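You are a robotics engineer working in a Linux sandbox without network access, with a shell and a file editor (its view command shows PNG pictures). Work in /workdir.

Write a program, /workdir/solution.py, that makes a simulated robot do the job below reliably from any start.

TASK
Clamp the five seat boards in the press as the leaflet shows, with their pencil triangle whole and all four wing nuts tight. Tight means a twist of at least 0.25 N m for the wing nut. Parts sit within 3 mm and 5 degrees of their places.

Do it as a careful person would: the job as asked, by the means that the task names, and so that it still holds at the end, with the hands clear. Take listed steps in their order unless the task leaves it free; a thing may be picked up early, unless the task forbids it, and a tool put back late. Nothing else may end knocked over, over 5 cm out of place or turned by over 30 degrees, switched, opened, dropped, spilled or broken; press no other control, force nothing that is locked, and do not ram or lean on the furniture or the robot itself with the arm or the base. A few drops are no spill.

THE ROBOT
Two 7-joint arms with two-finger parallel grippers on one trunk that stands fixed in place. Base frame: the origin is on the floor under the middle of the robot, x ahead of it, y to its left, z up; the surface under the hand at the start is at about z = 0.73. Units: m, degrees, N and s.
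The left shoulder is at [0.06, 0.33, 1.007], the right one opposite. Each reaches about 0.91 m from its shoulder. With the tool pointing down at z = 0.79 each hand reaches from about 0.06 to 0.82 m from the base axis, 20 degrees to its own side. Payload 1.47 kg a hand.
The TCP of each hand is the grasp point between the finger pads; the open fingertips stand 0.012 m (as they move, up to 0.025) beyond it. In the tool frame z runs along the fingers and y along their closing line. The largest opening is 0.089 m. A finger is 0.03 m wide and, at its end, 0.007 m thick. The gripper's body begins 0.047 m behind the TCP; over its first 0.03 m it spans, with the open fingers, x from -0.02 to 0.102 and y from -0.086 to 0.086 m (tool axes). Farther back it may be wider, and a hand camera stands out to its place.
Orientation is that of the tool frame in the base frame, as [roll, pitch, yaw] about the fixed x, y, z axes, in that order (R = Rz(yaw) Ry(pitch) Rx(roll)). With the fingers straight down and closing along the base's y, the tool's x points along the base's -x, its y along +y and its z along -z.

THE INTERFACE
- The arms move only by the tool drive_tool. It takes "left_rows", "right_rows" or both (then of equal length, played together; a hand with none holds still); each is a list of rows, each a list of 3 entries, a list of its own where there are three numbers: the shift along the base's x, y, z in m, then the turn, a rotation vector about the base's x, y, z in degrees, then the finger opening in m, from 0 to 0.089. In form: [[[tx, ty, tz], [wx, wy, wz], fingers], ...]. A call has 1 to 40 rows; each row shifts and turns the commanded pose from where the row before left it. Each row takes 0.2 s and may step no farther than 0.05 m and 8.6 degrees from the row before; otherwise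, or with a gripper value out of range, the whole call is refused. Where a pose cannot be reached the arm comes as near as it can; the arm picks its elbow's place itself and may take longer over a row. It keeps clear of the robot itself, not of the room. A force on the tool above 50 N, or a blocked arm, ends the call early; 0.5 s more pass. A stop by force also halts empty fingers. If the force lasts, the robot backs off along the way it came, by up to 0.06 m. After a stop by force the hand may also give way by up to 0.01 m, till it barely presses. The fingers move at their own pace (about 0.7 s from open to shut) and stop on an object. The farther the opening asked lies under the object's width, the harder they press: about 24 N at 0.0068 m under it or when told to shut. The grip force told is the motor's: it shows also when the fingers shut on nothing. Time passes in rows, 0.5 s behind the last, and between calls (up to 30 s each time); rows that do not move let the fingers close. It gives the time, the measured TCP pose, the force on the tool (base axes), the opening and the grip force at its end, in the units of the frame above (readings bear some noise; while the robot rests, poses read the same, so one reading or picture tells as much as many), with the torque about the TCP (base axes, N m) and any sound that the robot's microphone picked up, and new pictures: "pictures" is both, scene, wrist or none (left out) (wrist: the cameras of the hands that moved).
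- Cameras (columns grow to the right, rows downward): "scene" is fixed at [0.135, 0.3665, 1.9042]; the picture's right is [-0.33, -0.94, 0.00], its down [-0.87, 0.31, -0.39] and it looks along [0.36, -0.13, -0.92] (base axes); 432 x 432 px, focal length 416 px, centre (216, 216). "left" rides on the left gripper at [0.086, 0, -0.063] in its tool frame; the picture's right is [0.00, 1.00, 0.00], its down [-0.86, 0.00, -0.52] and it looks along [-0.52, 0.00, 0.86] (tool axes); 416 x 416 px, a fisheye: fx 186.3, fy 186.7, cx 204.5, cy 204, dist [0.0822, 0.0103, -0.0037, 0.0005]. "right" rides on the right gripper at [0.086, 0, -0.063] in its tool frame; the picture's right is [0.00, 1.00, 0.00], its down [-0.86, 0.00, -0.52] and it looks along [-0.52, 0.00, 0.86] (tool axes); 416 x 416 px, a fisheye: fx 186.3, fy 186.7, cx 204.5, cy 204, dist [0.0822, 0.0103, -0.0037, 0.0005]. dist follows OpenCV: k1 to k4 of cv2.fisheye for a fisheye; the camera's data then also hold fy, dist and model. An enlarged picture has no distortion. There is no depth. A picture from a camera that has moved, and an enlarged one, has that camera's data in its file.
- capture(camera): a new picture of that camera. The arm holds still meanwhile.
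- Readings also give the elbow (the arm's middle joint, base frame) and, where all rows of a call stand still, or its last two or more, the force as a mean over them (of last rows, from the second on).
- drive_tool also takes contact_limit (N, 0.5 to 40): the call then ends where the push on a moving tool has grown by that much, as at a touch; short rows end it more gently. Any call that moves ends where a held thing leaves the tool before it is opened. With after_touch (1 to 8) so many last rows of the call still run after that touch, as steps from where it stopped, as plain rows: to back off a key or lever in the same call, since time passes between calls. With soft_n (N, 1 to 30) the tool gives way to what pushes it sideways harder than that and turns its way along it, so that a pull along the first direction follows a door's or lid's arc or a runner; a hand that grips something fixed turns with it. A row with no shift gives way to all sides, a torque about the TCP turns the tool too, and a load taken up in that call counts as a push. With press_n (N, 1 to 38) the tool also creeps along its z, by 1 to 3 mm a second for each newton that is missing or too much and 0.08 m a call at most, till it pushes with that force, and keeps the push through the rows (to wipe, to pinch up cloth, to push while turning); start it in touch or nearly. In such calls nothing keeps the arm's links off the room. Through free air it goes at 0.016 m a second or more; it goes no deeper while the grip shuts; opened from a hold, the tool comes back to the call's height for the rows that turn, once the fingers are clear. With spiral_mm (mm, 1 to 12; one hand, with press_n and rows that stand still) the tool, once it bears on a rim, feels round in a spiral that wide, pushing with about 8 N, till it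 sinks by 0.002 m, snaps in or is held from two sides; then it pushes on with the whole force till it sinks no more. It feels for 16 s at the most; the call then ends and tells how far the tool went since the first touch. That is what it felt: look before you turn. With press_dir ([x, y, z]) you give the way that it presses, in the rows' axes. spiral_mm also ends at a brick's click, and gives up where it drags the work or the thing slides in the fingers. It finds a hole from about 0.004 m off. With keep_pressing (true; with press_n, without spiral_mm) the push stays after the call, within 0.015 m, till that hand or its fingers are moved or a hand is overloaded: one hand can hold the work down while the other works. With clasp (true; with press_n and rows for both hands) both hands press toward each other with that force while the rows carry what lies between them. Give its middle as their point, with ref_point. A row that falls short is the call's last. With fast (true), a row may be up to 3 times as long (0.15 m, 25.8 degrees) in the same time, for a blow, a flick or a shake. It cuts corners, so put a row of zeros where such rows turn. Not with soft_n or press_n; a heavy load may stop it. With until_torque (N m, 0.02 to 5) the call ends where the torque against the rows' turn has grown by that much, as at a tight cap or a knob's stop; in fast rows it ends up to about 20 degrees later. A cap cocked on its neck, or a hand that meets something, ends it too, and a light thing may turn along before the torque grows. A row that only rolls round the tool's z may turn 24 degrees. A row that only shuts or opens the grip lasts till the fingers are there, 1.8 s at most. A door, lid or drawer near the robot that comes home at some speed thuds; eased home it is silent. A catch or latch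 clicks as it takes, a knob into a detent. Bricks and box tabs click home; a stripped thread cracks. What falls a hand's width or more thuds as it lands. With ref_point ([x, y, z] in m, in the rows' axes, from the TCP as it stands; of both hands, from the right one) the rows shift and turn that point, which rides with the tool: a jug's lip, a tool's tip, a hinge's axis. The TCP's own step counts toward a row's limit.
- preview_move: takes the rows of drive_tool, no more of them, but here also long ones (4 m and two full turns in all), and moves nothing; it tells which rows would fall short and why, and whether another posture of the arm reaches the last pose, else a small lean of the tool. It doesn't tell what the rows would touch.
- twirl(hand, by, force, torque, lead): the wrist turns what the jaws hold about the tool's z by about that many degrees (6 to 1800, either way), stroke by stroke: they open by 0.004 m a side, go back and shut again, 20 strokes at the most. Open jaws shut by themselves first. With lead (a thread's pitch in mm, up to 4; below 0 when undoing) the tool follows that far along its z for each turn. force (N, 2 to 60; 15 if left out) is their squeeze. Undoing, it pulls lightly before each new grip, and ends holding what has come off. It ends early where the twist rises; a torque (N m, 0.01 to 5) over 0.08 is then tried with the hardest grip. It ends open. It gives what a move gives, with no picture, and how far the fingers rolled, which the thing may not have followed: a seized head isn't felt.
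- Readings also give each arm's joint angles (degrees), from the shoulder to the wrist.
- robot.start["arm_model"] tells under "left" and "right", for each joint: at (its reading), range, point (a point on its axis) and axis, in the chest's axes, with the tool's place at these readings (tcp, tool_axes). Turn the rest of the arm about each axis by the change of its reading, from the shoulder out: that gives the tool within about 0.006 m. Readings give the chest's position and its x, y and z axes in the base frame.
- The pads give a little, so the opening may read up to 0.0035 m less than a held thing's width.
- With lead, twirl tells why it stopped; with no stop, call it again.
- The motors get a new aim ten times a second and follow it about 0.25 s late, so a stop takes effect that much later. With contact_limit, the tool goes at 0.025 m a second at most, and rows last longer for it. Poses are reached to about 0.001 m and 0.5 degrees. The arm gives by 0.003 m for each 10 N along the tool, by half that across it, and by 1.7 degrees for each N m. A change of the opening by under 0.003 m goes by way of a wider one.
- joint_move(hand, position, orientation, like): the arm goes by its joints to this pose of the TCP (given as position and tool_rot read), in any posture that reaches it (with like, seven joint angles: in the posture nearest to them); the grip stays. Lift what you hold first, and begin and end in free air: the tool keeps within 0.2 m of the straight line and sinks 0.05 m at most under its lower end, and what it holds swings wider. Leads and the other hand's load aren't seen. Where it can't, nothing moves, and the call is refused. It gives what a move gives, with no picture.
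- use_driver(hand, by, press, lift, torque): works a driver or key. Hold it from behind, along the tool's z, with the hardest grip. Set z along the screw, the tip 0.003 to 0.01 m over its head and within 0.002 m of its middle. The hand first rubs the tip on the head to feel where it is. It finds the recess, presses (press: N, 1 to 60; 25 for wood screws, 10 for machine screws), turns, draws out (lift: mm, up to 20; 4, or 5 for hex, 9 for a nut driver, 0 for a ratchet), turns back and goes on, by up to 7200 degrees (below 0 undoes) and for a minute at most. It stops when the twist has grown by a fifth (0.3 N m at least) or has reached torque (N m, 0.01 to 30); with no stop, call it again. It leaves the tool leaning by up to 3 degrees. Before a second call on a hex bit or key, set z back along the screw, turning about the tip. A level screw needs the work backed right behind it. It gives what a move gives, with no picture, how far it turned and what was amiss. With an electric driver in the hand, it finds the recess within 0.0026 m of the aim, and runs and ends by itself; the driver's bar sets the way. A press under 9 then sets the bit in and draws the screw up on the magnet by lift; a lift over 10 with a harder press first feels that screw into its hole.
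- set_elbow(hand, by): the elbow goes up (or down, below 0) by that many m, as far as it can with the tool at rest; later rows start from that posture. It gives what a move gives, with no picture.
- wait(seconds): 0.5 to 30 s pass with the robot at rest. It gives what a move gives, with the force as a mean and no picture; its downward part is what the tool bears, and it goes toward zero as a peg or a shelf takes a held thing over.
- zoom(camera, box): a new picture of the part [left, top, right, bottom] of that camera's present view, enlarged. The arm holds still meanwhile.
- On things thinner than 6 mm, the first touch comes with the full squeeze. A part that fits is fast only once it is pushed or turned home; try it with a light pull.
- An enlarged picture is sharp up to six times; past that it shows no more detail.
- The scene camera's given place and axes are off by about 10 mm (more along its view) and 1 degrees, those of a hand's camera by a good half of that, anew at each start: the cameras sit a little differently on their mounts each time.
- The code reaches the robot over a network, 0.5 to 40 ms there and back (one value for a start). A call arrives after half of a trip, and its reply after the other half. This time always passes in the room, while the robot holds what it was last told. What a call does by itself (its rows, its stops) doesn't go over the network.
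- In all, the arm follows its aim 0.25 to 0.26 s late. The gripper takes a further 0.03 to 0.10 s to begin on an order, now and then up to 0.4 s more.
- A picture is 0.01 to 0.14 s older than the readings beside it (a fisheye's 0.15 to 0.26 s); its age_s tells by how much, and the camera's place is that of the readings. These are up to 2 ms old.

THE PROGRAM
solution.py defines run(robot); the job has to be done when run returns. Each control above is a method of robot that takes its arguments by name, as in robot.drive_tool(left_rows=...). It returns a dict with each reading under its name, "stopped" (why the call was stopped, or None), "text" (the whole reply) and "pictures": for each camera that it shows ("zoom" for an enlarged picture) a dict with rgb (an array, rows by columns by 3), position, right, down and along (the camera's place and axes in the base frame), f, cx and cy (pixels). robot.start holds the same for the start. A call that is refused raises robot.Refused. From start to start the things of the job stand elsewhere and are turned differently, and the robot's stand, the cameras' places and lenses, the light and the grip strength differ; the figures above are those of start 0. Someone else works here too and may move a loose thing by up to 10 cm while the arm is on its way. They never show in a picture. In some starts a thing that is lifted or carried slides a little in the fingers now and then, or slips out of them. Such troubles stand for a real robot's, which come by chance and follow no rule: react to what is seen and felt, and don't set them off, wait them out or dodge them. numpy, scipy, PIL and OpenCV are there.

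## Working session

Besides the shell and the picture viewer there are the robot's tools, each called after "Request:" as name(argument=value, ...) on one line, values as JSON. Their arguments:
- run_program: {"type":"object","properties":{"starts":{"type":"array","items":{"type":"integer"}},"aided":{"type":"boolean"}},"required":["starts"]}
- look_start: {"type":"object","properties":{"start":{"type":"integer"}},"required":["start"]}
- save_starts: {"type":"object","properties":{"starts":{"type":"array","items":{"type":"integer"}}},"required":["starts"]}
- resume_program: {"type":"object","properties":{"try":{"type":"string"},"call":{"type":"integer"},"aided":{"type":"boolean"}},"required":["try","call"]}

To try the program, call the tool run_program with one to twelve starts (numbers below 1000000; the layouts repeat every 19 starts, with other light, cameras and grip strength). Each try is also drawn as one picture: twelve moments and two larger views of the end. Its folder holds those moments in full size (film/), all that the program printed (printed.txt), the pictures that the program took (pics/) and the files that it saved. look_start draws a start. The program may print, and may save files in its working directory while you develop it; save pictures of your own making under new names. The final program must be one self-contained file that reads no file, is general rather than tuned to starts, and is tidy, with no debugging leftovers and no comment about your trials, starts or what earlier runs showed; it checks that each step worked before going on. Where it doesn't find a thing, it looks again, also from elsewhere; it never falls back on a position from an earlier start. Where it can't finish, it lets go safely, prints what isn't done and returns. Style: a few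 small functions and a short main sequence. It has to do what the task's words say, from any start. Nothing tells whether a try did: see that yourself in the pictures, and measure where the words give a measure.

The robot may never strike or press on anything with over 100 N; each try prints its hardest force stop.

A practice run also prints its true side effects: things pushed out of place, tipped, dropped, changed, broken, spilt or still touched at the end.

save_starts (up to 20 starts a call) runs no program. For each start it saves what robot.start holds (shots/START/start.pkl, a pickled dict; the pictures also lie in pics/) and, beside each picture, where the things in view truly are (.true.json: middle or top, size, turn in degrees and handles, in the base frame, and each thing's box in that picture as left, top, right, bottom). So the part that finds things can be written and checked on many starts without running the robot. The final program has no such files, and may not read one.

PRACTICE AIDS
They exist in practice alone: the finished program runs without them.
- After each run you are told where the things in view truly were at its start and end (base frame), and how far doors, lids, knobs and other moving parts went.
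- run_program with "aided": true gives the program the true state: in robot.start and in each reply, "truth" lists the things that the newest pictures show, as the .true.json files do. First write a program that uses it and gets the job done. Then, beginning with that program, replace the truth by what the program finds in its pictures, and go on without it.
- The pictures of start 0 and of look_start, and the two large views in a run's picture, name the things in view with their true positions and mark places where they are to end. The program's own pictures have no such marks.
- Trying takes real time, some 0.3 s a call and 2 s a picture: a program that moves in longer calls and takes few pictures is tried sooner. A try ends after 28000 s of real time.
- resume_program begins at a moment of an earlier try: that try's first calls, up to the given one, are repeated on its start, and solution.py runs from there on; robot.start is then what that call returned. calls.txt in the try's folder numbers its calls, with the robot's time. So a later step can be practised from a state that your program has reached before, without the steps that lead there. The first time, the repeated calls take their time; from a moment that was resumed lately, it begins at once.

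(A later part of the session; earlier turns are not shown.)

```bash
cd /workdir && ls && cat mk.sh && wc -l src/*.py && cat src/a_base.py
```

```text
cal.pkl
cal1.py
cal2.py
cal3.py
dev.py
fix4.npy
m.png
m2.png
mk.sh
mont.py
off.py
p1.txt
p2.txt
pics
runs
shots
show.py
solution.py
src
start0
t2.py
t3.py
t4.py
t5.py
t6.py
t7.py
t8.py
t9.py
t_cal.py
t_map.py
t_plan.py
worlds.pkl
worlds.py
z4.npy
#!/bin/bash
cd /workdir; : > solution.py
for p in "$@"; do cat src/$p.py >> solution.py; printf '\n\n' >> solution.py; done
python -c "import ast;ast.parse(open('/workdir/solution.py').read())" && wc -l solution.py
  337 src/a_base.py
  242 src/b_shapes.py
   79 src/c_map.py
  225 src/d_bench.py
  155 src/e_plan.py
  274 src/f_work.py
   42 src/x0.py
   59 src/x1.py
   13 src/x_main.py
   10 src/x_survey.py
   72 src/z_dev.py
 1508 total
"""Clamp five seat boards in the press: boards, wedge, bars, washers, wing nuts.

Units are metres, degrees and newtons, in the robot's base frame. A part's frame has its
origin in the middle of its foot, x along its length and z up.
"""
import collections
import functools
import itertools

import cv2
import numpy as np
from scipy.ndimage import gaussian_filter1d
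from scipy.optimize import least_squares
from scipy.spatial import ConvexHull
from scipy.spatial.transform import Rotation

TABLE = 0.73
X, Y, Z = np.eye(3)

# The press, in its own frame: x away from the robot, y to the left, z up from the table.
PLATE = (0.246, 0.350)
TRAY = (0.222, 0.250)
FLOOR, RIM, RIM_WIDTH, STUD_TOP = 0.020, 0.032, 0.012, 0.085
STUDS = [(x, y) for x in (0.075, -0.075) for y in (0.152, -0.152)]
PITCH = 0.00125

# The arm and the hand.
ARM_SPAN, WRIST_BACK, WRIST_ASIDE = 0.642, 0.247, 0.076
WIDE_OPEN = 0.089
CAMERA = np.array([0.086, 0, -0.063])


class Trouble(Exception):
    """A step went wrong in a way that a fresh look and another try may mend."""


# ---------------------------------------------------------------- geometry

def turn(axis, degrees=1.0):
    return Rotation.from_rotvec(np.multiply(axis, degrees), degrees=True).as_matrix()


def turn_between(start, end):
    return Rotation.from_matrix(end @ start.T).as_rotvec(degrees=True)


def wrap(degrees, period=360):
    return (degrees + period / 2) % period - period / 2


def bearing(vector):
    return np.degrees(np.arctan2(vector[1], vector[0]))


def unit(vector):
    return vector / (np.linalg.norm(vector, axis=-1, keepdims=True) + 1e-12)


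class Pose:
    """A rigid frame. `a @ b` chains two frames; `a(points)` maps points out of a frame."""

    def __init__(self, p=(0, 0, 0), R=np.eye(3)):
        self.p, self.R = np.array(p, float), R

    def __matmul__(self, other):
        return Pose(self(other.p), self.R @ other.R)

    def __call__(self, points):
        return np.asarray(points) @ self.R.T + self.p

    def inverse(self):
        return Pose(-self.p @ self.R, self.R.T)

    def shifted(self, by):
        return Pose(self.p + by, self.R)

    def turned(self, R, about):
        return Pose(about + R @ (self.p - about), R @ self.R)

    @property
    def yaw(self):
        return bearing(self.R[:, 0])


def flat(x, y, z=TABLE, yaw=0.0):
    return Pose((x, y, z), turn(Z, yaw))


def tool_axes(heading, lean=(0, 0, 0)):
    """Fingers down with the camera towards `heading`, then leant by a level rotation vector."""
    return turn(lean) @ turn(Z, heading) @ turn(X, 180)


def heading_and_lean(R):
    axis = np.cross(-Z, R[:, 2])
    lean = unit(axis) * np.degrees(np.arctan2(np.linalg.norm(axis), -R[2, 2]))
    return bearing(turn(-lean) @ R[:, 0]), lean


class Box:
    def __init__(self, pose, low, high):
        low, high = np.minimum(low, high), np.maximum(low, high)
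        self.pose, self.half = Pose(pose((low + high) / 2), pose.R), (high - low) / 2

    def corners(self):
        return self.pose(np.array(list(itertools.product((-1, 1), repeat=3))) * self.half)

    def hides(self, eye, points, margin):
        half, start = self.half + margin, (eye - self.pose.p) @ self.pose.R
        step = (points - eye) @ self.pose.R + 1e-12
        a, b = (-half - start) / step, (half - start) / step
        return np.maximum(np.minimum(a, b).max(-1), 0) < np.minimum(np.maximum(a, b).min(-1), 1)


def gaps(these, those):
    """For each of `those` boxes, its least distance from `these` along a separating axis."""
    (p, a, g), (q, b, h) = [[np.array(column) for column in
                             zip(*[(box.pose.p, box.pose.R.T, box.half) for box in boxes])]
                            for boxes in (these, those)]
    a, b = np.broadcast_arrays(a[:, None], b[None])
    crossed = np.cross(a[:, :, :, None], b[:, :, None]).reshape(*a.shape[:2], 9, 3)
    axes = np.concatenate([a, b, unit(crossed + 1e-7)], 2).swapaxes(2, 3)
    apart = np.abs((q - p[:, None])[:, :, None] @ axes)
    apart -= g[:, None, None] @ np.abs(a @ axes) + h[None, :, None] @ np.abs(b @ axes)
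    return apart.max((2, 3)).min(0)


def fingertip(opening):
    """How far the fingertips stand beyond the TCP."""
    return np.interp(opening, (0, 0.02, 0.035, 0.05, 0.07, 0.089),
                     (0.0243, 0.0248, 0.0242, 0.0225, 0.0183, 0.012))


def hand_boxes(pose, opening):
    """Finger pads, finger backs and knuckles, then the body, the camera and the wrist."""
    tip, gap = fingertip(opening), opening / 2
    finger = [((-0.016, gap, tip - 0.04), (0.016, gap + 0.007, tip)),
              ((-0.013, gap, tip - 0.055), (0.013, gap + 0.015, tip - 0.010)),
              ((-0.009, gap, -0.09), (0.009, 0.058 + 0.65 * gap, tip - 0.055))]
    sides = [np.multiply(box, (1, side, 1)) for box in finger for side in (1, -1)]
    rest = [((-0.027, -0.053, -0.09), (0.027, 0.053, -0.046)),
            ((-0.058, -0.053, -0.20), (0.04, 0.053, -0.083)),
            ((0.075, -0.014, -0.10), (0.112, 0.014, -0.058)),
            ((-0.07, -0.07, -0.33), (0.07, 0.07, -0.19))]
    return [Box(pose, *box) for box in sides + rest]


# ---------------------------------------------------------------- pictures

class View:
    """A hand camera's picture. `mount` holds the camera's lever from the TCP and its twist."""

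    def __init__(self, picture, hand):
        self.rgb = picture["rgb"]
        self.focal = np.array([picture["f"], picture.get("fy", picture["f"])])
        self.centre = np.array([picture["cx"], picture["cy"]]) - 0.5
        self.lens = picture["dist"] if picture.get("model") == "fisheye" else None
        self.given = camera_axes(picture)
        self.tool, self.opening = hand.pose, hand.width
        self.mount(hand.mount)

    def mount(self, mount):
        self.eye = self.tool.p + self.given @ mount[:3]
        self.axes = self.given @ Rotation.from_rotvec(mount[3:]).as_matrix()

    def project(self, points):
        q = (points - self.eye) @ self.axes
        if self.lens is None:
            return q[..., :2] / np.maximum(q[..., 2:], 1e-4) * self.focal + self.centre
        angle = np.arctan2(np.linalg.norm(q[..., :2], axis=-1), q[..., 2])
        radius = angle * np.polyval([*self.lens[::-1], 1], angle ** 2)
        return unit(q[..., :2]) * radius[..., None] * self.focal + self.centre

    def sees(self, points, boxes=()):
        """Which points lie in the picture, hidden neither by the hand nor by `boxes`."""
        pixels = self.project(points)
        seen = ((pixels > 2) & (pixels < len(self.rgb) - 3)).all(-1)
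        seen &= unit(points - self.eye) @ self.axes[:, 2] > 0.48
        for box in hand_boxes(self.tool, self.opening)[:7] + list(boxes):
            seen &= ~box.hides(self.eye, points, 0.0015)
        return seen

    def colours(self, pixels):
        pixels = pixels.astype(np.float32)
        return cv2.remap(self.rgb.astype(np.float32), pixels[..., 0], pixels[..., 1],
                         cv2.INTER_LINEAR)

    def tint(self, colours):
        """Redness and blueness beyond those of the greenest parts of the picture."""
        def ratios(rgb):
            logs = np.log(rgb + 3.0)
            return logs[..., ::2] - logs[..., 1:2]

        pixels = cv2.resize(self.rgb, (52, 52), interpolation=cv2.INTER_AREA).reshape(-1, 3)
        lit = ratios(pixels[pixels[:, 1] > 30])
        green = np.median(lit[np.argsort(lit.max(1))[:len(lit) // 6]], 0)
        return ratios(colours) - green


def camera_axes(picture):
    axes = np.array([picture["right"], picture["down"], picture["along"]]).T
    return Rotation.from_matrix(axes).as_matrix()


# ---------------------------------------------------------------- one arm

class Hand:
    def __init__(self, robot, name):
        self.robot, self.name = robot, name
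        self.side = 1 if name == "left" else -1
        start = robot.start
        self.shoulder = np.add(start["arm_model"][name]["point"][0], start["chest position"])
        self.heading = 0.0
        self.read(start)
        self.heading += 360 * round((self.arm_bearing(self.pose.p) - self.heading
                                     + self.side * start[name + "_joint angles"][6]) / 360)
        self.aim, self.opening = self.pose, WIDE_OPEN
        picture = start["pictures"][name]
        self.mount = np.r_[(picture["position"] - self.pose.p) @ camera_axes(picture), 0, 0, 0]
        self.lens, self.press = View(picture, self), None

    def read(self, reply):
        angles = reply[self.name + "_tool_rot"]
        self.pose = Pose(reply[self.name + "_position"],
                         Rotation.from_euler("xyz", angles, degrees=True).as_matrix())
        self.heading += wrap(heading_and_lean(self.pose.R)[0] - self.heading)
        self.width = reply[self.name + "_width"]
        self.force = np.array(reply[self.name + "_ft_force"])
        self.torque = np.array(reply[self.name + "_wrist_torque"])
        self.stopped = reply["stopped"]

    def arm_bearing(self, point):
        return bearing(point - self.shoulder)

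    def stretch(self, pose):
        """The distance from the shoulder to the wrist that this pose of the tool asks for."""
        arm = pose.p - self.shoulder
        along = arm @ pose.R[:, 2]
        aside = np.linalg.norm(arm - along * pose.R[:, 2])
        return np.hypot(aside - WRIST_ASIDE, along - WRIST_BACK)

    def reaches(self, pose):
        twist = wrap(pose.yaw - self.arm_bearing(pose.p))
        return abs(twist) < 150 and 0.2 < self.stretch(pose) < ARM_SPAN

    def path(self, start, heading, goal, step=0.045):
        """Poses a row apart from start to goal, turning the way that the wrist's joint allows."""
        arm = self.arm_bearing(goal.p)
        lean, (end_heading, end_lean) = heading_and_lean(start.R)[1], heading_and_lean(goal.R)
        spin = wrap(end_heading - heading)
        if abs(spin) > 5:
            spin = arm + wrap(end_heading - arm) - heading
        rows = int(max(np.linalg.norm(goal.p - start.p) / step,
                       np.hypot(spin, np.linalg.norm(end_lean - lean)) / 7.5) - 1e-6) + 1
        return [Pose(start.p + (goal.p - start.p) * s,
                     tool_axes(heading + spin * s, lean + (end_lean - lean) * s))
                for s in np.arange(1, rows + 1) / rows]

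    def route(self, *goals, step=0.045):
        poses, heading = [self.aim], self.heading
        for goal in goals:
            for pose in self.path(poses[-1], heading, goal, step):
                heading += wrap(heading_and_lean(pose.R)[0] - heading)
                poses.append(pose)
        return poses[1:]

    def drive(self, poses, openings=None, **options):
        """Play the poses as rows. Returns whether all of them ran."""
        openings = openings or [self.opening] * len(poses)
        for first in range(0, len(poses), 40):
            rows, headings = [], []
            for pose, opening in zip(poses[first:first + 40], openings[first:first + 40]):
                spin = turn_between(self.aim.R, pose.R)
                rows.append([(pose.p - self.aim.p).round(6).tolist(), spin.round(4).tolist(),
                             float(opening)])
                self.aim, self.opening = pose, opening
            reply = self.robot.drive_tool(**{self.name + "_rows": rows}, **options)
            self.read(reply)
            joint = self.side * reply[self.name + "_joint angles"][6]
            self.heading += 360 * round((self.arm_bearing(self.pose.p) + joint - self.heading) / 360)
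            if self.stopped or "press_n" in options:
                self.aim = self.pose
            if self.stopped:
                return False
        return True

    def move(self, *goals, opening=None):
        if opening is not None:
            self.opening = opening
        poses = self.route(*goals)
        if not self.drive(poses + poses[-1:]):
            raise Trouble(f"the {self.name} hand was stopped: {self.stopped}")

    def settle(self, goal):
        """Move to the goal and take out the error that the arm leaves."""
        self.move(goal)
        for _ in range(3):
            miss, spin = goal.p - self.pose.p, turn_between(self.pose.R, goal.R)
            if np.linalg.norm(miss) > 0.008:
                raise Trouble(f"the {self.name} hand falls short of its goal")
            if np.linalg.norm(miss) < 0.0003 and np.linalg.norm(spin) < 0.15:
                break
            self.move(Pose(self.aim.p + miss, turn(spin) @ self.aim.R))

    def feel(self, *goals, limit, step=0.004):
        """Go slowly from where the hand truly is. Returns whether it got there untouched."""
        offset = self.aim @ self.pose.inverse()
        poses = self.route(*[offset @ goal for goal in goals], step=step)
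        return self.drive(poses + poses[-1:], contact_limit=limit)

    def fingers(self, opening):
        self.opening = opening
        self.drive([self.aim] * 2)

    def capture(self):
        return View(self.robot.capture(camera=self.name)["pictures"][self.name], self)

    def as_at_start(self, points):
        """Where points would lie if they had stayed with the hand since its first picture."""
        self.lens.mount(self.mount)
        return self.lens.tool(self.pose.inverse()(points))

    def pixels(self, points):
        return self.lens.project(self.as_at_start(points))

    def sees(self, points):
        self.lens.opening = self.width
        return self.lens.sees(self.as_at_start(points))

    def zoom(self, points, margin=6):
        """An enlarged picture round the given points."""
        pixels, size = self.pixels(np.atleast_2d(points)), len(self.lens.rgb)
        low, high = np.clip([pixels.min(0), pixels.max(0)], 25, size - 25)
        half = np.clip((high - low).max() / 2 + margin, 32, 135)
        middle = np.clip((low + high) / 2, half, size - half)
        box = np.r_[middle - half, middle + half].round(1).tolist()
        return View(self.robot.zoom(camera=self.name, box=box)["pictures"]["zoom"], self)
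```

```bash
cd /workdir && cat src/b_shapes.py src/c_map.py
```

```text
# ---------------------------------------------------------------- shapes

class Solid:
    """A convex solid. An edge is a row of two ends and the normals of the faces that meet."""

    def __init__(self, corners, piece=0.012):
        hull = ConvexHull(corners)
        self.planes, edges = hull.equations, []
        for face, k in np.ndindex(hull.neighbors.shape):
            other = hull.neighbors[face, k]
            normals = self.planes[[face, other], :3]
            if other > face and normals[0] @ normals[1] < 0.9999:
                a, b = hull.points[np.delete(hull.simplices[face], k)]
                cuts = np.linspace(a, b, int(np.linalg.norm(b - a) / piece) + 2)
                edges += [(p, q, *normals) for p, q in zip(cuts, cuts[1:])]
        self.edges = np.array(edges)

    def hides(self, eye, points):
        height = points @ self.planes[:, :3].T + self.planes[:, 3] - 0.0002
        rate = (eye - points) @ self.planes[:, :3].T + 1e-12
        cross = -height / rate
        return np.where(rate < 0, cross, 0).max(1).clip(0) < np.where(rate > 0, cross, 1).min(1)


def block(length, width, bottom, top, x=0.0, y=0.0):
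    corners = itertools.product((x - length / 2, x + length / 2),
                                (y - width / 2, y + width / 2), (bottom, top))
    return Solid(np.array(list(corners)))


def circle(radius, centre, count):
    angles = np.linspace(0, 2 * np.pi, count + 1)
    radius *= 2 / (1 + np.cos(np.pi / count))
    return centre + radius * np.stack([np.cos(angles), np.sin(angles), 0 * angles], 1)


def cone(foot, top, height):
    return Solid(np.vstack([circle(foot, 0 * Z, 20)[1:], circle(top, height * Z, 20)[1:]]))


def prism(profile, thickness, axes=(0, 1, 2)):
    corners = [(x, y, z) for x, z in profile for y in (-thickness / 2, thickness / 2)]
    return Solid(np.array(corners)[:, axes], 0.006)


def ring(radius, centre, count=10):
    """The edges of a circle that shows from above."""
    points = circle(radius, np.array(centre), count)
    return np.array([(p, q, Z, -Z) for p, q in zip(points, points[1:])])


class Shape:
    """Solids and circles. A shape with a tint is an outline: it shows by its colour alone."""

    def __init__(self, solids, rings=(), tint=None):
        self.solids, self.rings, self.tint = solids, list(rings), tint

    def edges(self, eye):
        """The ends of the edges that show from `eye`, running clockwise round each solid."""
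        shown = [edges[:, :2] for edges in self.rings if eye[2] > edges[0, 0, 2]]
        for solid in self.solids:
            ends, normals = solid.edges[:, :2], solid.edges[:, 2:]
            middle = ends.mean(1)
            facing = (normals * (eye - middle)[:, None]).sum(2) > 0
            keep = facing[:, 0] != facing[:, 1]
            if self.tint is None:
                keep |= facing[:, 0] & ((normals[:, 0] * normals[:, 1]).sum(1) < 0.6)
            for other in self.solids:
                if other is not solid:
                    keep &= ~other.hides(eye, middle)
            outward = np.cross(ends[:, 1] - ends[:, 0], middle - eye)
            clockwise = (outward * normals.sum(1)).sum(1) > 0
            shown.append(np.where(clockwise[:, None, None], ends, ends[:, ::-1])[keep])
        return np.concatenate(shown)


def press_shape():
    walls = [block(RIM_WIDTH, TRAY[1] + 2 * RIM_WIDTH, FLOOR, RIM, x=s * (TRAY[0] + RIM_WIDTH) / 2)
             for s in (1, -1)]
    walls += [block(TRAY[0], RIM_WIDTH, FLOOR, RIM, y=s * (TRAY[1] + RIM_WIDTH) / 2)
              for s in (1, -1)]
    return Shape([block(*PLATE, 0, FLOOR)] + walls,
                 [ring(0.003, (x, y, STUD_TOP), 12) for x, y in STUDS])


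PRESS = press_shape()
PRESS_OUTLINE = Shape([Solid(np.vstack([solid.edges[:, 0] for solid in PRESS.solids]))], tint=(1, 0))
LEAFLET = Shape([prism([(0, 0), (0.002, 0), (0.07, 0.11), (0.068, 0.11)], 0.425)], tint=(0.7, 0.7))


class Kind:
    """A kind of part. `suits` tells from redness and blueness how well a colour suits it."""

    def __init__(self, name, size, tint, suits, solids=None, rings=(), pencil=None):
        self.name, self.size, self.suits = name, np.array(size), suits
        solids = [block(size[0], size[1], 0, size[2])] if solids is None else solids
        self.shape, self.pencil = Shape(solids, rings), pencil
        self.outline = Shape(solids, tint=unit(np.array(tint))) if solids else self.shape
        middles = [solid.edges[:, :2].mean(1) for solid in solids] or [rings[0][:, 0]]
        self.skin = np.vstack([0.7 * points + 0.3 * points.mean(0) for points in middles])

    def paint(self, view, colours):
        overexposed = ramp(colours[..., 0], 225, 245) * (self is BAR)
        return np.maximum(self.suits(*np.moveaxis(view.tint(colours), -1, 0)), overexposed)

    def box(self, pose):
        return Box(pose, self.size * (-0.5, -0.5, 0), self.size * (0.5, 0.5, 1))


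def ramp(value, none, full):
    return np.clip((value - none) / (full - none), 0, 1)


def board_kind(index):
    """A seat board, with points on its share of the pencil triangle, whose tip lies to +y."""
    width, edge = BOARD_WIDTHS[index], sum(BOARD_WIDTHS[:index])
    depths = np.linspace(max(edge + 0.005, 0.012), min(edge + width - 0.005, 0.198), 12)
    pencil = [(side * 0.245 * (depth - 0.0067), edge + width / 2 - depth, 0.02)
              for depth in depths for side in (1, -1)]
    return Kind(f"board {index + 1}", (0.22, width, 0.02), (0.62, -0.37),
                lambda red, blue: ramp(red, 0.25, 0.45) * ramp(blue, -0.05, -0.2), pencil=np.array(pencil))


BOARD_WIDTHS = (0.048, 0.036, 0.052, 0.040, 0.044)
BOARDS = [board_kind(index) for index in range(5)]
WEDGE_END = [(s * y, z) for y, z in ((0.01, 0), (0.015, 0.01), (0.015, 0.046)) for s in (1, -1)]
WEDGE = Kind("wedge", (0.08, 0.03, 0.046), (0.8, -0.05),
             lambda red, blue: ramp(red + blue, 0.35, 0.55) * ramp(red, 0.4, 0.6),
             [prism(WEDGE_END, 0.08, (1, 0, 2))])
BAR = Kind("bar", (0.338, 0.03, 0.026), (0.33, -0.08),
           lambda red, blue: ramp(red - blue, 0.1, 0.25) * ramp(red, 0.65, 0.45),
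           rings=[ring(0.0055, (x, 0, 0.026)) for x in (0.152, -0.152)])
WASHER = Kind("washer", (0.026, 0.026, 0.008), (0.24, 0.22),
              lambda red, blue: ramp(blue, -0.05, 0.08) * ramp(abs(red - blue), 0.25, 0.12), [],
              [ring(0.0128, (0, 0, 0.008), 24), ring(0.0046, (0, 0, 0.008))])
WING = np.array([(6, 2), (14, 3), (21.5, 11.5), (21, 19), (18, 21.2), (12.7, 21.2), (6, 9)]) / 1000
NUT = Kind("wing nut", (0.044, 0.017, 0.022), (0.33, -0.8),
           lambda red, blue: ramp(-blue - 0.75 * red, 0.03, 0.25) * ramp(red, 0, 0.1),
           [cone(0.0085, 0.008, 0.0106)] + [prism(WING * (s, 1), 0.0036) for s in (1, -1)],
           [ring(0.0043, (0, 0, 0.0106))])


# ---------------------------------------------------------------- fitting shapes to pictures

class Edges:
    """How strong the picture's edges are across those of a posed shape, within `reach`."""

    def __init__(self, view, shape, pose, reach, boxes=()):
        ends = shape.edges(pose.inverse()(view.eye))
        pixels = view.project(pose(ends))
        keep = view.sees(pose(ends), boxes).all(1)
        keep &= np.linalg.norm(pixels[:, 1] - pixels[:, 0], axis=1) > 2
        self.view, self.points, pixels = view, ends[keep].mean(1), pixels[keep]
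        self.lengthwise = np.abs(unit(ends[keep, 1] - ends[keep, 0])[:, 0]) > 0.6
        middle, ends = pose(self.points), pose(ends[keep])
        self.pixels = view.project(middle)
        self.normals = unit(pixels[:, 1] - pixels[:, 0]) @ [[0, -1], [1, 0]]
        aside = middle + 0.001 * unit(np.cross(ends[:, 1] - ends[:, 0], middle - view.eye))
        self.scale = 1000 * np.abs(((view.project(aside) - self.pixels) * self.normals).sum(1))
        self.faint = 0.05 if shape.tint is None else 0.15
        self.offsets, self.strength = np.linspace(-reach, reach, 3), np.zeros((0, 3))
        if not keep.any():
            return
        step = 0.6 / np.median(self.scale)
        self.offsets = step * np.arange(-int(reach / step) - 3, int(reach / step) + 4)
        along = np.linspace(pixels[:, 0], pixels[:, 1], 12)[1:-1, :, None]
        across = (self.normals * self.scale[:, None])[:, None] * self.offsets[:, None]
        colours = np.mean([view.colours(start + across) for start in along], 0)
        if shape.tint is None:
            slope = gaussian_filter1d(np.sqrt(colours), 1.8, 1, 1, mode="nearest")
            self.strength = np.linalg.norm(slope, axis=2)
        else:
            slope = gaussian_filter1d(view.tint(colours) @ shape.tint, 2.2, 1, 1, mode="nearest")
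            self.strength = np.maximum(-10 * slope, 0)

    def shift(self, pose):
        """How far each edge moves across itself, in metres, when the shape has this pose."""
        return ((self.view.project(pose(self.points)) - self.pixels) * self.normals).sum(1) / self.scale

    def on_edges(self):
        """Which of the shape's edges lie on the strongest edge of their profile, or nearly so."""
        middle = len(self.offsets) // 2
        here = self.strength[:, middle - 1:middle + 2].max(1)
        return (here > self.faint) & (here > 0.6 * self.strength.max(1))

    def peaks(self):
        """The offset of the likeliest edge in each profile, and whether there is one."""
        left, middle, right = self.strength[:, :-2], self.strength[:, 1:-1], self.strength[:, 2:]
        nearness = np.exp(-1.2 * (self.offsets[1:-1] / self.offsets[-1]) ** 2)
        score = middle * nearness * (middle >= np.maximum(left, right))
        best = np.arange(len(score)), score.argmax(1)
        bend = np.minimum(left[best] - 2 * middle[best] + right[best], -1e-9)
        between = np.clip(0.5 * (left[best] - right[best]) / bend, -0.5, 0.5)
        step = self.offsets[1] - self.offsets[0]
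        return self.offsets[best[1] + 1] + between * step, score[best] > self.faint


def search(view, shape, model, spans, boxes=()):
    """The three numbers, each within its span, for which model(numbers) lies best on edges."""
    probe = Edges(view, shape, model(np.zeros(3)), 0.001, boxes)
    if len(probe.points) < 4:
        return np.zeros(3)
    slopes = np.array([probe.shift(model(row / 10)) * 10 for row in np.diag(spans)])
    reaches = np.abs(slopes).max(1)
    edges = Edges(view, shape, model(np.zeros(3)), min(reaches.sum(), 1.6 * reaches.max()), boxes)
    step = edges.offsets[1] - edges.offsets[0]
    counts = np.clip(reaches / (1.5 * step), 1, 13).astype(int)
    blur = max(1, 0.4 * (reaches / counts).max() / step)
    merit = gaussian_filter1d(edges.strength / (edges.strength + 0.25), blur, 1)
    grid = np.array(list(itertools.product(*[np.linspace(-1, 1, 2 * n + 1) for n in counts])))
    index = np.clip((grid @ slopes - edges.offsets[0]) / step + 0.5, 0, len(edges.offsets) - 1)
    return grid[merit[np.arange(len(merit)), index.astype(int)].sum(1).argmax()] * spans


def refine(views, shape, model, guess, spans, reaches=(0.002, 0.001), boxes=()):
    """The model's numbers by least squares on the nearest edges, within ever smaller reaches."""
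    for reach in reaches:
        edges = [Edges(view, shape, model(guess), reach, boxes) for view in views]
        peaks, found = map(np.concatenate, zip(*[e.peaks() for e in edges]))
        slack = np.concatenate([reach / 7 + 0.4 / e.scale for e in edges])

        def misses(numbers):
            pose = model(numbers)
            return (np.concatenate([e.shift(pose) for e in edges]) - peaks) / slack

        guess = least_squares(lambda x: np.r_[misses(x)[found], 0.5 * x / spans], guess,
                              x_scale=spans, loss="cauchy", max_nfev=25).x
    return guess


def agreement(views, shape, pose, boxes=()):
    """The share of a shape's visible edges that the pictures bear out, lengthwise and across."""
    edges = [Edges(view, shape, pose, 0.003, boxes) for view in views]
    borne = np.concatenate([e.on_edges() for e in edges])
    lengthwise = np.concatenate([e.lengthwise for e in edges])
    return np.sqrt(np.prod([borne[group].sum() / max(group.sum(), 3)
                            for group in (lengthwise, ~lengthwise)]))


def sliding(pose):
    """The model of a thing that may shift and turn on its support."""
    return lambda n: flat(*pose.p + (n[0], n[1], 0), pose.yaw + n[2])
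def locate(views, kind, model, spans, boxes=()):
    """The pose within the spans at which a part fits the pictures best, and how well."""
    spans, view, fits = np.array(spans), views[0], []
    for shape in dict.fromkeys([kind.outline, kind.shape]):
        numbers = search(view, shape, model, spans, boxes)
        numbers = refine(views, shape, model, numbers, spans, (0.003,), boxes)
        pose = model(refine(views, kind.shape, model, numbers, spans, boxes=boxes))
        skin = pose(kind.skin)
        colours = view.colours(view.project(skin)[None])[0, view.sees(skin, boxes)]
        painted = kind.paint(view, colours).sum() / max(len(colours), 1)
        fits.append((pose, agreement(views, kind.shape, pose, boxes) * min(1, 2 * painted)))
    return max(fits, key=lambda fit: fit[1])


def pencil_shade(view, kind, pose, boxes=()):
    """How much darker than the wood beside them this board's pencil lines show."""
    lines = pose(kind.pencil[:, None] + np.outer((0, -0.005, 0.005), X))
    red = view.colours(view.project(lines))[view.sees(lines, boxes).all(1), :, 0] + 1
    return np.mean(1 - red[:, 0] / red[:, 1:].min(1)) if len(red) > 5 else 0


# ---------------------------------------------------------------- finding things

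class Map:
    """A picture laid out on a level plane."""
    STEP = 0.002

    def __init__(self, view, centre, half, height, boxes=()):
        steps = np.arange(-int(half / self.STEP), int(half / self.STEP) + 1) * self.STEP
        grid = np.meshgrid(centre[0] + steps, centre[1] + steps, TABLE + height)
        self.points = np.stack(grid, -1)[:, :, 0]
        self.view, self.seen = view, view.sees(self.points, boxes)
        self.colours = view.colours(view.project(self.points))
        self.tint = view.tint(self.colours)

    def on_table(self, pose):
        """Whether the work table's green shows near this place."""
        near = self.seen & (np.linalg.norm(self.points - pose.p, axis=-1) < 0.07)
        return (np.abs(self.tint[near]).max(-1) < 0.25).sum() > 0.15 * near.sum()

    def rectangles(self, paint, length, width, yaws):
        """How well a lone rectangle of this paint fits at each point, and at which yaw."""
        reach = int(np.hypot(length, width) / 2 / self.STEP) + 6
        offsets = np.stack(np.meshgrid(*[np.arange(-reach, reach + 1) * self.STEP] * 2), -1)
        paint, scores = (paint * self.seen).astype(np.float32), []
        for yaw in yaws:
            outside = np.abs(offsets @ turn(Z, yaw)[:2, :2]) - (length / 2, width / 2)
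            inside = outside.max(-1) < 0
            ends, sides = [(outside[..., k] > 0.003) & (outside[..., k] < 0.011)
                           & (outside[..., 1 - k] < 0) for k in (0, 1)]
            kernel = inside / inside.sum() - 0.3 * ends / ends.sum() - 0.5 * sides / sides.sum()
            scores.append(cv2.filter2D(paint, -1, kernel.astype(np.float32)))
        return np.max(scores, 0), yaws[np.argmax(scores, 0)]

    def discs(self, radius):
        """How well a disc that is greyer than its surroundings fits at each point."""
        layers = np.dstack([np.sqrt(self.colours) / 8, 2 * self.tint]).astype(np.float32)
        layers, contrasts = cv2.GaussianBlur(layers, (0, 0), 0.8), []
        for spoke in circle(1 / self.STEP, 0, 12)[1:, :2]:
            inner, outer = [np.roll(layers, np.round(-spoke[::-1] * r).astype(int), (0, 1))
                            for r in (radius - 0.004, radius + 0.005)]
            step = inner - outer
            contrasts.append(np.abs(step[..., :3].mean(-1)) + step[..., 3:].min(-1))
        return 2 * np.sort(contrasts, 0)[1:6].mean(0) * self.seen, np.zeros(self.seen.shape)

    def candidates(self, kind, count):
        """The likeliest places of a part of this kind, best first."""
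        length, width = kind.size[:2]
        if kind is WASHER:
            scores, yaws = self.discs(length / 2)
        else:
            scores, yaws = self.rectangles(kind.paint(self.view, self.colours), length, width,
                                           np.arange(0, 180, max(3, 0.6 / length)))
        for _ in range(count):
            best = np.unravel_index(scores.argmax(), scores.shape)
            pose = flat(*self.points[best][:2], yaw=yaws[best])
            yield pose, scores[best]
            near = np.abs(pose.inverse()(self.points)[..., :2]) < (0.8 * length, max(width, 0.03))
            scores[near.all(-1)] = 0
```

```bash
cd /workdir && cat src/d_bench.py src/e_plan.py
```

```text
class Part:
    def __init__(self, kind, pose):
        self.kind, self.pose, self.placed = kind, pose, False

    @property
    def box(self):
        return self.kind.box(self.pose)


class Bench:
    """The two hands and what is known of the things before them."""

    def __init__(self, robot):
        self.hands = [Hand(robot, "left"), Hand(robot, "right")]
        self.press, self.fixtures, self.parts = None, [], []

    def set_up(self, press, leaflet):
        self.press = press
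        half, inner = np.array(PLATE) / 2, np.array(TRAY) / 2
        self.fixtures = [Box(press, (*-half, 0), (*half, FLOOR))]
        for s in (1, -1):
            outer = inner + RIM_WIDTH
            self.fixtures += [Box(press, (s * inner[0], -outer[1], 0), (s * outer[0], outer[1], RIM)),
                              Box(press, (-outer[0], s * inner[1], 0), (outer[0], s * outer[1], RIM))]
        self.fixtures += [Box(press @ Pose((x, y, 0)), (-0.004, -0.004, 0), (0.004, 0.004, STUD_TOP))
                          for x, y in STUDS]
        self.fixtures += [Box(leaflet @ Pose(R=turn(Y, 32)), (-0.003, -0.217, 0), (0.01, 0.217, 0.31)),
                          Box(leaflet, (0, -0.217, 0), (0.2, 0.217, 0.004))]

    def boxes(self, *but):
        return self.fixtures + [part.box for part in self.parts if part not in but]

    def loose(self, kind=None):
        return [part for part in self.parts if not part.placed and kind in (None, part.kind)]

    def missing(self, kind):
        return STOCK.count(kind) - sum(part.kind is kind for part in self.parts)

    def use(self, hand):
        """Make room for this hand by parking the other."""
        for other in self.hands:
            if other is not hand:
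                park(self, other)


STOCK = BOARDS + [WEDGE] + 2 * [BAR] + 4 * [WASHER] + 4 * [NUT]


# ---------------------------------------------------------------- going about

def within_reach(hand, pose):
    """The pose, drawn towards the shoulder as far as the arm needs."""
    inward = unit((hand.shoulder - pose.p) * (1, 1, 0))
    while hand.stretch(pose) > ARM_SPAN:
        pose = pose.shifted(0.002 * inward)
    return pose


def travel(bench, hand, goal, opening=None, load=None, grip=None):
    """Go up, across and down to the goal on the lowest way that is clear, with a load or none."""
    def boxes(pose):
        return hand_boxes(pose, hand.width) + ([load.kind.box(pose @ grip.inverse())] if load else [])

    def raised(pose, floor):
        lowest = min(box.corners()[:, 2].min() for box in boxes(pose))
        return within_reach(hand, pose.shifted(max(floor - lowest, 0) * Z))

    obstacles = bench.boxes(load)
    for back, floor in itertools.product((0, 0.1, 0.2), TABLE + np.array([0.035, 0.065, 0.11, 0.16])):
        ends = [raised(hand.aim, floor), raised(goal, floor)]
        way = [ends[0], *[end.shifted(-back * X) for end in ends if back], ends[1]]
        poses = hand.route(*way, step=0.02)[len(hand.route(ends[0], step=0.02)):]
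        if not obstacles or all(gaps(boxes(pose), obstacles).min() > 0.012 for pose in poses):
            break
    else:
        raise Trouble("no clear way")
    hand.move(*way, goal, opening=opening)


def park(bench, hand):
    rest = Pose((0.36, 0.48 * hand.side, 1.02), tool_axes(0))
    if np.linalg.norm(hand.pose.p - rest.p) > 0.02:
        travel(bench, hand, rest, WIDE_OPEN)


def look_at(bench, hand, spot, heading=0, distance=0.38):
    """Take a picture of a spot from above, leaning the hand where the arm is too short."""
    arm = hand.arm_bearing(spot)
    for lean in range(0, 60, 5):
        R = tool_axes(arm + heading, turn(Z, arm) @ (0, -lean, 0))
        pose = Pose(spot - distance * R @ turn(Y, -12) @ Z - R @ CAMERA, R)
        if hand.stretch(pose) < ARM_SPAN - 0.01:
            break
    bench.use(hand)
    travel(bench, hand, within_reach(hand, pose), WIDE_OPEN)
    return hand.capture()


# ---------------------------------------------------------------- the press and the cameras

def find_press(bench):
    """A rough pose of the press."""
    for side, y, heading in ((0, 0.1, 15), (1, -0.1, -15), (0, 0.3, -30)):
        spot = np.array([0.64, y, TABLE])
        view = look_at(bench, bench.hands[side], spot, heading, 0.4)
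        layout = Map(view, spot, 0.4, FLOOR)
        paint = ramp(layout.tint[..., 0], 0.15, 0.35) * (layout.tint[..., 1] > -0.2)
        scores, yaws = layout.rectangles(paint, *PLATE, np.arange(-30, 31, 3))
        best = np.unravel_index(scores.argmax(), scores.shape)
        if scores[best] > 0.6:
            return flat(*layout.points[best][:2], yaw=yaws[best])
    raise Trouble("the press is not to be seen")


def calibrate(bench, hand, press):
    """Find how the hand's camera sits on its mount, and the press's exact pose, from its edges."""
    mount, views = hand.mount, []
    spans = np.array([0.006, 0.006, 0.01, 0.012, 0.012, 0.012, 0.03, 0.03, 3])

    def model(numbers):
        hand.mount = mount + numbers[:6]
        for view in views:
            view.mount(hand.mount)
        return sliding(press)(numbers[6:])

    for heading, x, y in ((-100, 0, 0.03), (0, -0.06, -0.09), (100, -0.03, 0.1)):
        views.append(look_at(bench, hand, press((x, y * hand.side, RIM)), -heading * hand.side, 0.32))
    numbers = refine(views, PRESS_OUTLINE, model, np.zeros(9), spans, (0.03, 0.02, 0.012, 0.008))
    numbers = refine(views, PRESS, model, numbers, spans, (0.004, 0.003, 0.002))
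    for heading, y in ((-120, 0.152), (-30, 0.06), (60, 0.152), (130, 0.0)):
        rough = model(numbers)
        spot = rough((-0.075, y * hand.side, STUD_TOP + 0.04))
        pose = Pose(spot, tool_axes(hand.arm_bearing(spot) + heading * hand.side))
        hand.move(within_reach(hand, pose))
        views.append(hand.capture())
        for x, y in STUDS:
            marks = rough([(x, y, STUD_TOP), (1.5 * x, 0.85 * y, RIM)])
            if hand.sees(marks[0]):
                views.append(hand.zoom(marks))
    hand.press = model(refine(views, PRESS, model, numbers, spans, (0.002, 0.0015, 0.001)))
    return agreement(views, PRESS, hand.press)


def get_bearings(bench):
    press = find_press(bench)
    for hand in bench.hands:
        if not any(calibrate(bench, hand, press) > 0.6 for _ in range(2)):
            raise Trouble(f"the {hand.name} camera does not make out the press")
        press = hand.press
        if not bench.fixtures:
            bench.set_up(press, find_leaflet(bench, hand))


def find_leaflet(bench, hand):
    """The pose of the leaflet's foot, which stands behind the press."""
    model, spans = sliding(hand.press @ Pose((0.17, 0, 0))), np.array([0.04, 0.08, 7])
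    view = look_at(bench, hand, hand.press((0.03, 0, 0)), 15, 0.42)
    return model(refine([view], LEAFLET, model, search(view, LEAFLET, model, spans), spans,
                        (0.012, 0.006)))


# ---------------------------------------------------------------- the parts

def close_ups(hand, kind, pose, margin=0.012):
    """Pictures of a part: one enlarged picture, or a plain one and its ends enlarged."""
    corners = Box(pose, kind.size * (-0.5, -0.5, 0) - margin, kind.size * (0.5, 0.5, 1) + margin).corners()
    if kind.size[0] < 0.1 or np.ptp(hand.pixels(corners), axis=0).max() < 190:
        return [hand.zoom(corners)]
    return [hand.capture()] + [hand.zoom(end, 20) for end in (corners[:4], corners[4:])
                               if hand.sees(end.mean(0))]


def examine(bench, hand, kind, pose):
    """Take a closer look at a likely part, and note it if it is one."""
    views, boxes = close_ups(hand, kind, pose), bench.boxes()
    spans = (0.012, 0.012, min(15, 0.8 / kind.size[0]))
    pose, score = max((locate(views, kind, sliding(flat(*pose.p, pose.yaw + spin)), spans, boxes)
                       for spin in range(0, 180 if kind is NUT else 1, 30)), key=lambda fit: fit[1])
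    if kind in BOARDS:
        ways = [(board, flat(*pose.p, pose.yaw + spin)) for board in BOARDS for spin in (0, 180)]
        kind, pose = max(ways, key=lambda way: pencil_shade(views[0], *way, boxes))
        pose, score = locate(views, kind, sliding(pose), (0.004, 0.006, 1.5), boxes)
        score *= pencil_shade(views[0], kind, pose, boxes) > 0.18
    if score > 0.65 and bench.missing(kind) > 0:
        bench.parts.append(Part(kind, pose))


def sighted(bench, hand, part, shift=0.006):
    """Whether a part lies about where it is thought to; if so, its pose is brought up to date."""
    spans = (shift, shift, min(12, 60 * shift / part.kind.size[0]))
    pose, score = locate(close_ups(hand, part.kind, part.pose), part.kind, sliding(part.pose), spans,
                         bench.boxes(part))
    if score > 0.55:
        part.pose = pose
    return score > 0.55


def survey(bench, hand, spot, heading=0):
    """Look over the table round a spot: forget the parts that have gone, note the missing ones."""
    spot = np.array([spot[0], spot[1], TABLE])
    view = look_at(bench, hand, spot, heading)
    for part in bench.loose():
        if np.linalg.norm(part.pose.p - spot) < 0.2 and view.sees(part.box.corners()).all():
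            if not sighted(bench, hand, part):
                bench.parts.remove(part)
    for kinds, least in ((BOARDS, 0.5), ([BAR], 0.42), ([WEDGE], 0.55), ([NUT], 0.15), ([WASHER], 0.4)):
        if any(bench.missing(kind) for kind in kinds):
            layout = Map(view, spot, 0.32, 0.8 * kinds[-1].size[2], bench.boxes())
            for pose, score in layout.candidates(kinds[-1], 8):
                if score > least and any(bench.missing(kind) for kind in kinds) and layout.on_table(pose):
                    examine(bench, hand, kinds[-1], pose)


def surveys():
    """Hand, spot and heading of the looks that cover the table, from ever new sides."""
    spots = [(0, 0.76, 0.52), (0, 0.45, 0.42), (1, 0.45, -0.28), (1, 0.78, -0.28), (1, 0.4, 0.03)]
    return [(side, (x + shift, y - shift), heading)
            for heading, shift in ((0, 0), (80, 0.04), (-80, -0.04)) for side, x, y in spots]


def find_parts(bench, kinds):
    for side, spot, heading in surveys():
        if not any(bench.missing(kind) for kind in kinds):
            return
        survey(bench, bench.hands[side], spot, heading)
# ---------------------------------------------------------------- choosing grips

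Grip = collections.namedtuple("Grip", "cost pose width opening skew")
Plan = collections.namedtuple("Plan", "cost hand part grip goal")


def tip_pose(corner, pitch, opening):
    """The tool, leant about its closing line, with the fingertips' lowest corner at this point."""
    R = turn(Y, -pitch) @ turn(X, 180)
    return Pose(corner + np.copysign(0.016, pitch) * R[:, 0] - fingertip(opening) * R[:, 2], R)


def pad_corner(kind, pitch, depth):
    """Where the pads' lowest corner goes on a part, so that they hold it about its middle."""
    slope, side = np.radians(abs(pitch)), np.copysign(1, pitch)
    if kind is NUT:
        back = 0.016 + 0.01 * slope
        return np.array([-side * back * np.cos(slope), 0,
                         0.0128 + 0.0085 * np.tan(slope) - back * np.sin(slope)])
    return np.array([-side * 0.016 * np.cos(slope) / (1 + abs(pitch) / 10), 0, kind.size[2] - depth])


@functools.cache
def grips(kind):
    """The ways to hold a part, as poses of the tool in the part's frame, cheapest first."""
    length, width = kind.size[:2]
    sides = {0: width, 180: width}
    shifts, skews, depths = [0], [0], [0.012, 0.007]
    if kind is WASHER:
        sides, depths = dict.fromkeys(range(0, 360, 15), width), [0.0065]
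    elif kind is NUT:
        sides, skews, depths = {0: 0.004, 180: 0.004}, [0, 15, -15, 30, -30, 45, -45], [0]
    elif kind is WEDGE:
        sides |= {90: length, 270: length}
        shifts, skews, depths = [0, 0.02, -0.02], [0, 12, -12, 24, -24, 34, -34], [0.018, 0.032]
    else:
        shifts = np.linspace(-1, 1, 11) * (length / 2 - 0.03)
    found = []
    for (side, width), pitch, shift, skew, depth, slack in itertools.product(
            sides.items(), (0, 8, -8, 16, -16, 24, 32, 40, 47, 53, 60, 67), shifts, skews, depths, (0.018, 0.009)):
        spread = kind.size[1] if kind is NUT else width
        opening = spread + slack + 0.04 * abs(np.sin(np.radians(skew)))
        if opening <= WIDE_OPEN + 1e-6 and not (side % 180 and shift):
            cost = abs(pitch) / (30 if length > 0.05 else 15) + abs(shift) / 0.08 + abs(skew) / 8
            cost += 0.3 * (slack < 0.01) + 0.4 * (depth != depths[0]) + 2 * (width > 0.06)
            cost += length / 2 - shift > 0.118 + 0.002 * pitch
            pose = tip_pose(pad_corner(kind, pitch, depth) + shift * X, pitch, width)
            found.append(Grip(cost, Pose(R=turn(Z, side)) @ pose, width, min(opening, WIDE_OPEN), skew))
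    return sorted(found, key=lambda grip: grip.cost)


def tool_at(pose, grip):
    """Where the tool goes to take hold of a part; a skew grip turns the part as it shuts."""
    return (pose @ Pose(R=turn(Z, grip.skew)) if grip.skew else pose) @ grip.pose


def blocked(pose, openings, boxes, margin=0.0025):
    """Which of the boxes the hand would come too near to; the table counts as the last one."""
    hand = [box for opening in openings for box in hand_boxes(pose, opening)]
    body = min(box.corners()[:, 2].min() for box in hand[6:10])
    return np.append(gaps(hand, boxes) < margin, body < TABLE + 0.006)


def twist_cost(hand, pose):
    return abs(wrap(pose.yaw - hand.arm_bearing(pose.p))) / 200


def picks(bench, hand, part, choice, boxes=None):
    """The grips of the choice with which this hand can take the part from where it lies."""
    boxes = bench.boxes(part) if boxes is None else boxes
    for grip in choice:
        pose = tool_at(part.pose, grip)
        if hand.reaches(pose) and not blocked(pose, [grip.opening], boxes).any():
            yield grip


def puts(bench, hand, kind, grip, goals, boxes):
    """Of the goals, the one to which the hand most easily brings a part in this grip, or None."""
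    ways = []
    for goal in goals:
        on_stud = kind is NUT and goal.p[2] > TABLE + 0.01
        poses = [goal.shifted(0.002 * Z) @ spin @ grip.pose for spin in (NUT_STROKE if on_stud else [Pose()])]
        if all(hand.reaches(pose) for pose in poses + [poses[0].shifted(0.03 * Z)]):
            ways.append((twist_cost(hand, poses[len(poses) // 2]), goal, poses))
    for cost, goal, poses in sorted(ways, key=lambda way: way[0]):
        if not any(blocked(pose, [release_opening(kind, grip)], boxes).any() for pose in poses):
            return cost, goal
    return None


NUT_STROKE = [Pose(R=turn(Z, -angle)) for angle in (0, 25, 50, 75, 100)]


def release_opening(kind, grip):
    return min(grip.width + (0.02 if kind is NUT else 0.006), WIDE_OPEN)


def final_grips(bench, kind, goals):
    """For each hand, the square grips that can bring a part to one of these goals and that are
    not much worse than the best."""
    plans, boxes = [], bench.boxes(*bench.loose(kind))
    for grip in grips(kind):
        if plans and grip.cost > plans[0].cost + 0.7:
            break
        if not grip.skew and grip.width < 0.06:
            for hand in bench.hands:
                way = puts(bench, hand, kind, grip, goals, boxes)
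                if way:
                    plans.append(Plan(grip.cost + way[0], hand, None, grip, way[1]))
    return plans


def direct_plan(bench, parts, finals):
    """The cheapest way to take one of the parts straight to its goal, or None."""
    plans = [final._replace(part=part, cost=final.cost + twist_cost(final.hand, part.pose @ final.grip.pose)
                            + 3 * max(final.hand.stretch(part.pose @ final.grip.pose) - 0.6, 0))
             for part in parts for final in finals]
    return next((plan for plan in sorted(plans, key=lambda plan: plan.cost)
                 if any(picks(bench, plan.hand, plan.part, [plan.grip]))), None)


def free_places(bench, part, keep_off=()):
    """Poses on the table where the part would lie well clear of everything, nearest first."""
    boxes = bench.boxes(part) + list(keep_off)
    spots = [np.array([x, y, TABLE]) for x in np.arange(0.3, 0.7, 0.04) for y in np.arange(-0.4, 0.63, 0.04)]
    handy = (part.pose.p + 2 * np.array([0.43, bench.press.p[1], TABLE])) / 3
    for spot in sorted(spots, key=lambda spot: np.linalg.norm(spot - handy)):
        poses = [flat(*spot, yaw) for yaw in range(0, 360, 30)]
        poses = [pose for pose in poses if (part.kind.box(pose).corners()[:, 0].min() > 0.26
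                                            and gaps([part.kind.box(pose)], boxes).min() > 0.028)]
        if poses:
            yield poses


def relay_plan(bench, part, finals=None, keep_off=()):
    """A way to set the part down elsewhere, such that one of the final grips can take it on."""
    firsts = sorted(((hand, grip) for hand in bench.hands
                     for grip in itertools.islice(picks(bench, hand, part, grips(part.kind)), 8)),
                    key=lambda first: first[1].cost + twist_cost(first[0], tool_at(part.pose, first[1])))
    boxes, stand_in = bench.boxes(part), Part(part.kind, part.pose)
    for poses in free_places(bench, part, keep_off) if firsts else ():
        plans = []
        for pose in poses:
            stand_in.pose = pose
            onward = [final.cost + twist_cost(final.hand, pose @ final.grip.pose) for final in finals or ()
                      if final.hand.stretch(pose @ final.grip.pose) < ARM_SPAN - 0.02
                      and any(picks(bench, final.hand, stand_in, [final.grip], boxes))]
            for hand, grip in firsts if onward or not finals else ():
                way = puts(bench, hand, part.kind, grip, [pose], boxes)
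                if way:
                    plans.append(Plan(grip.cost + way[0] + min(onward, default=0), hand, part, grip, pose))
                    break
        if plans:
            return min(plans, key=lambda plan: plan.cost)
    return None
```

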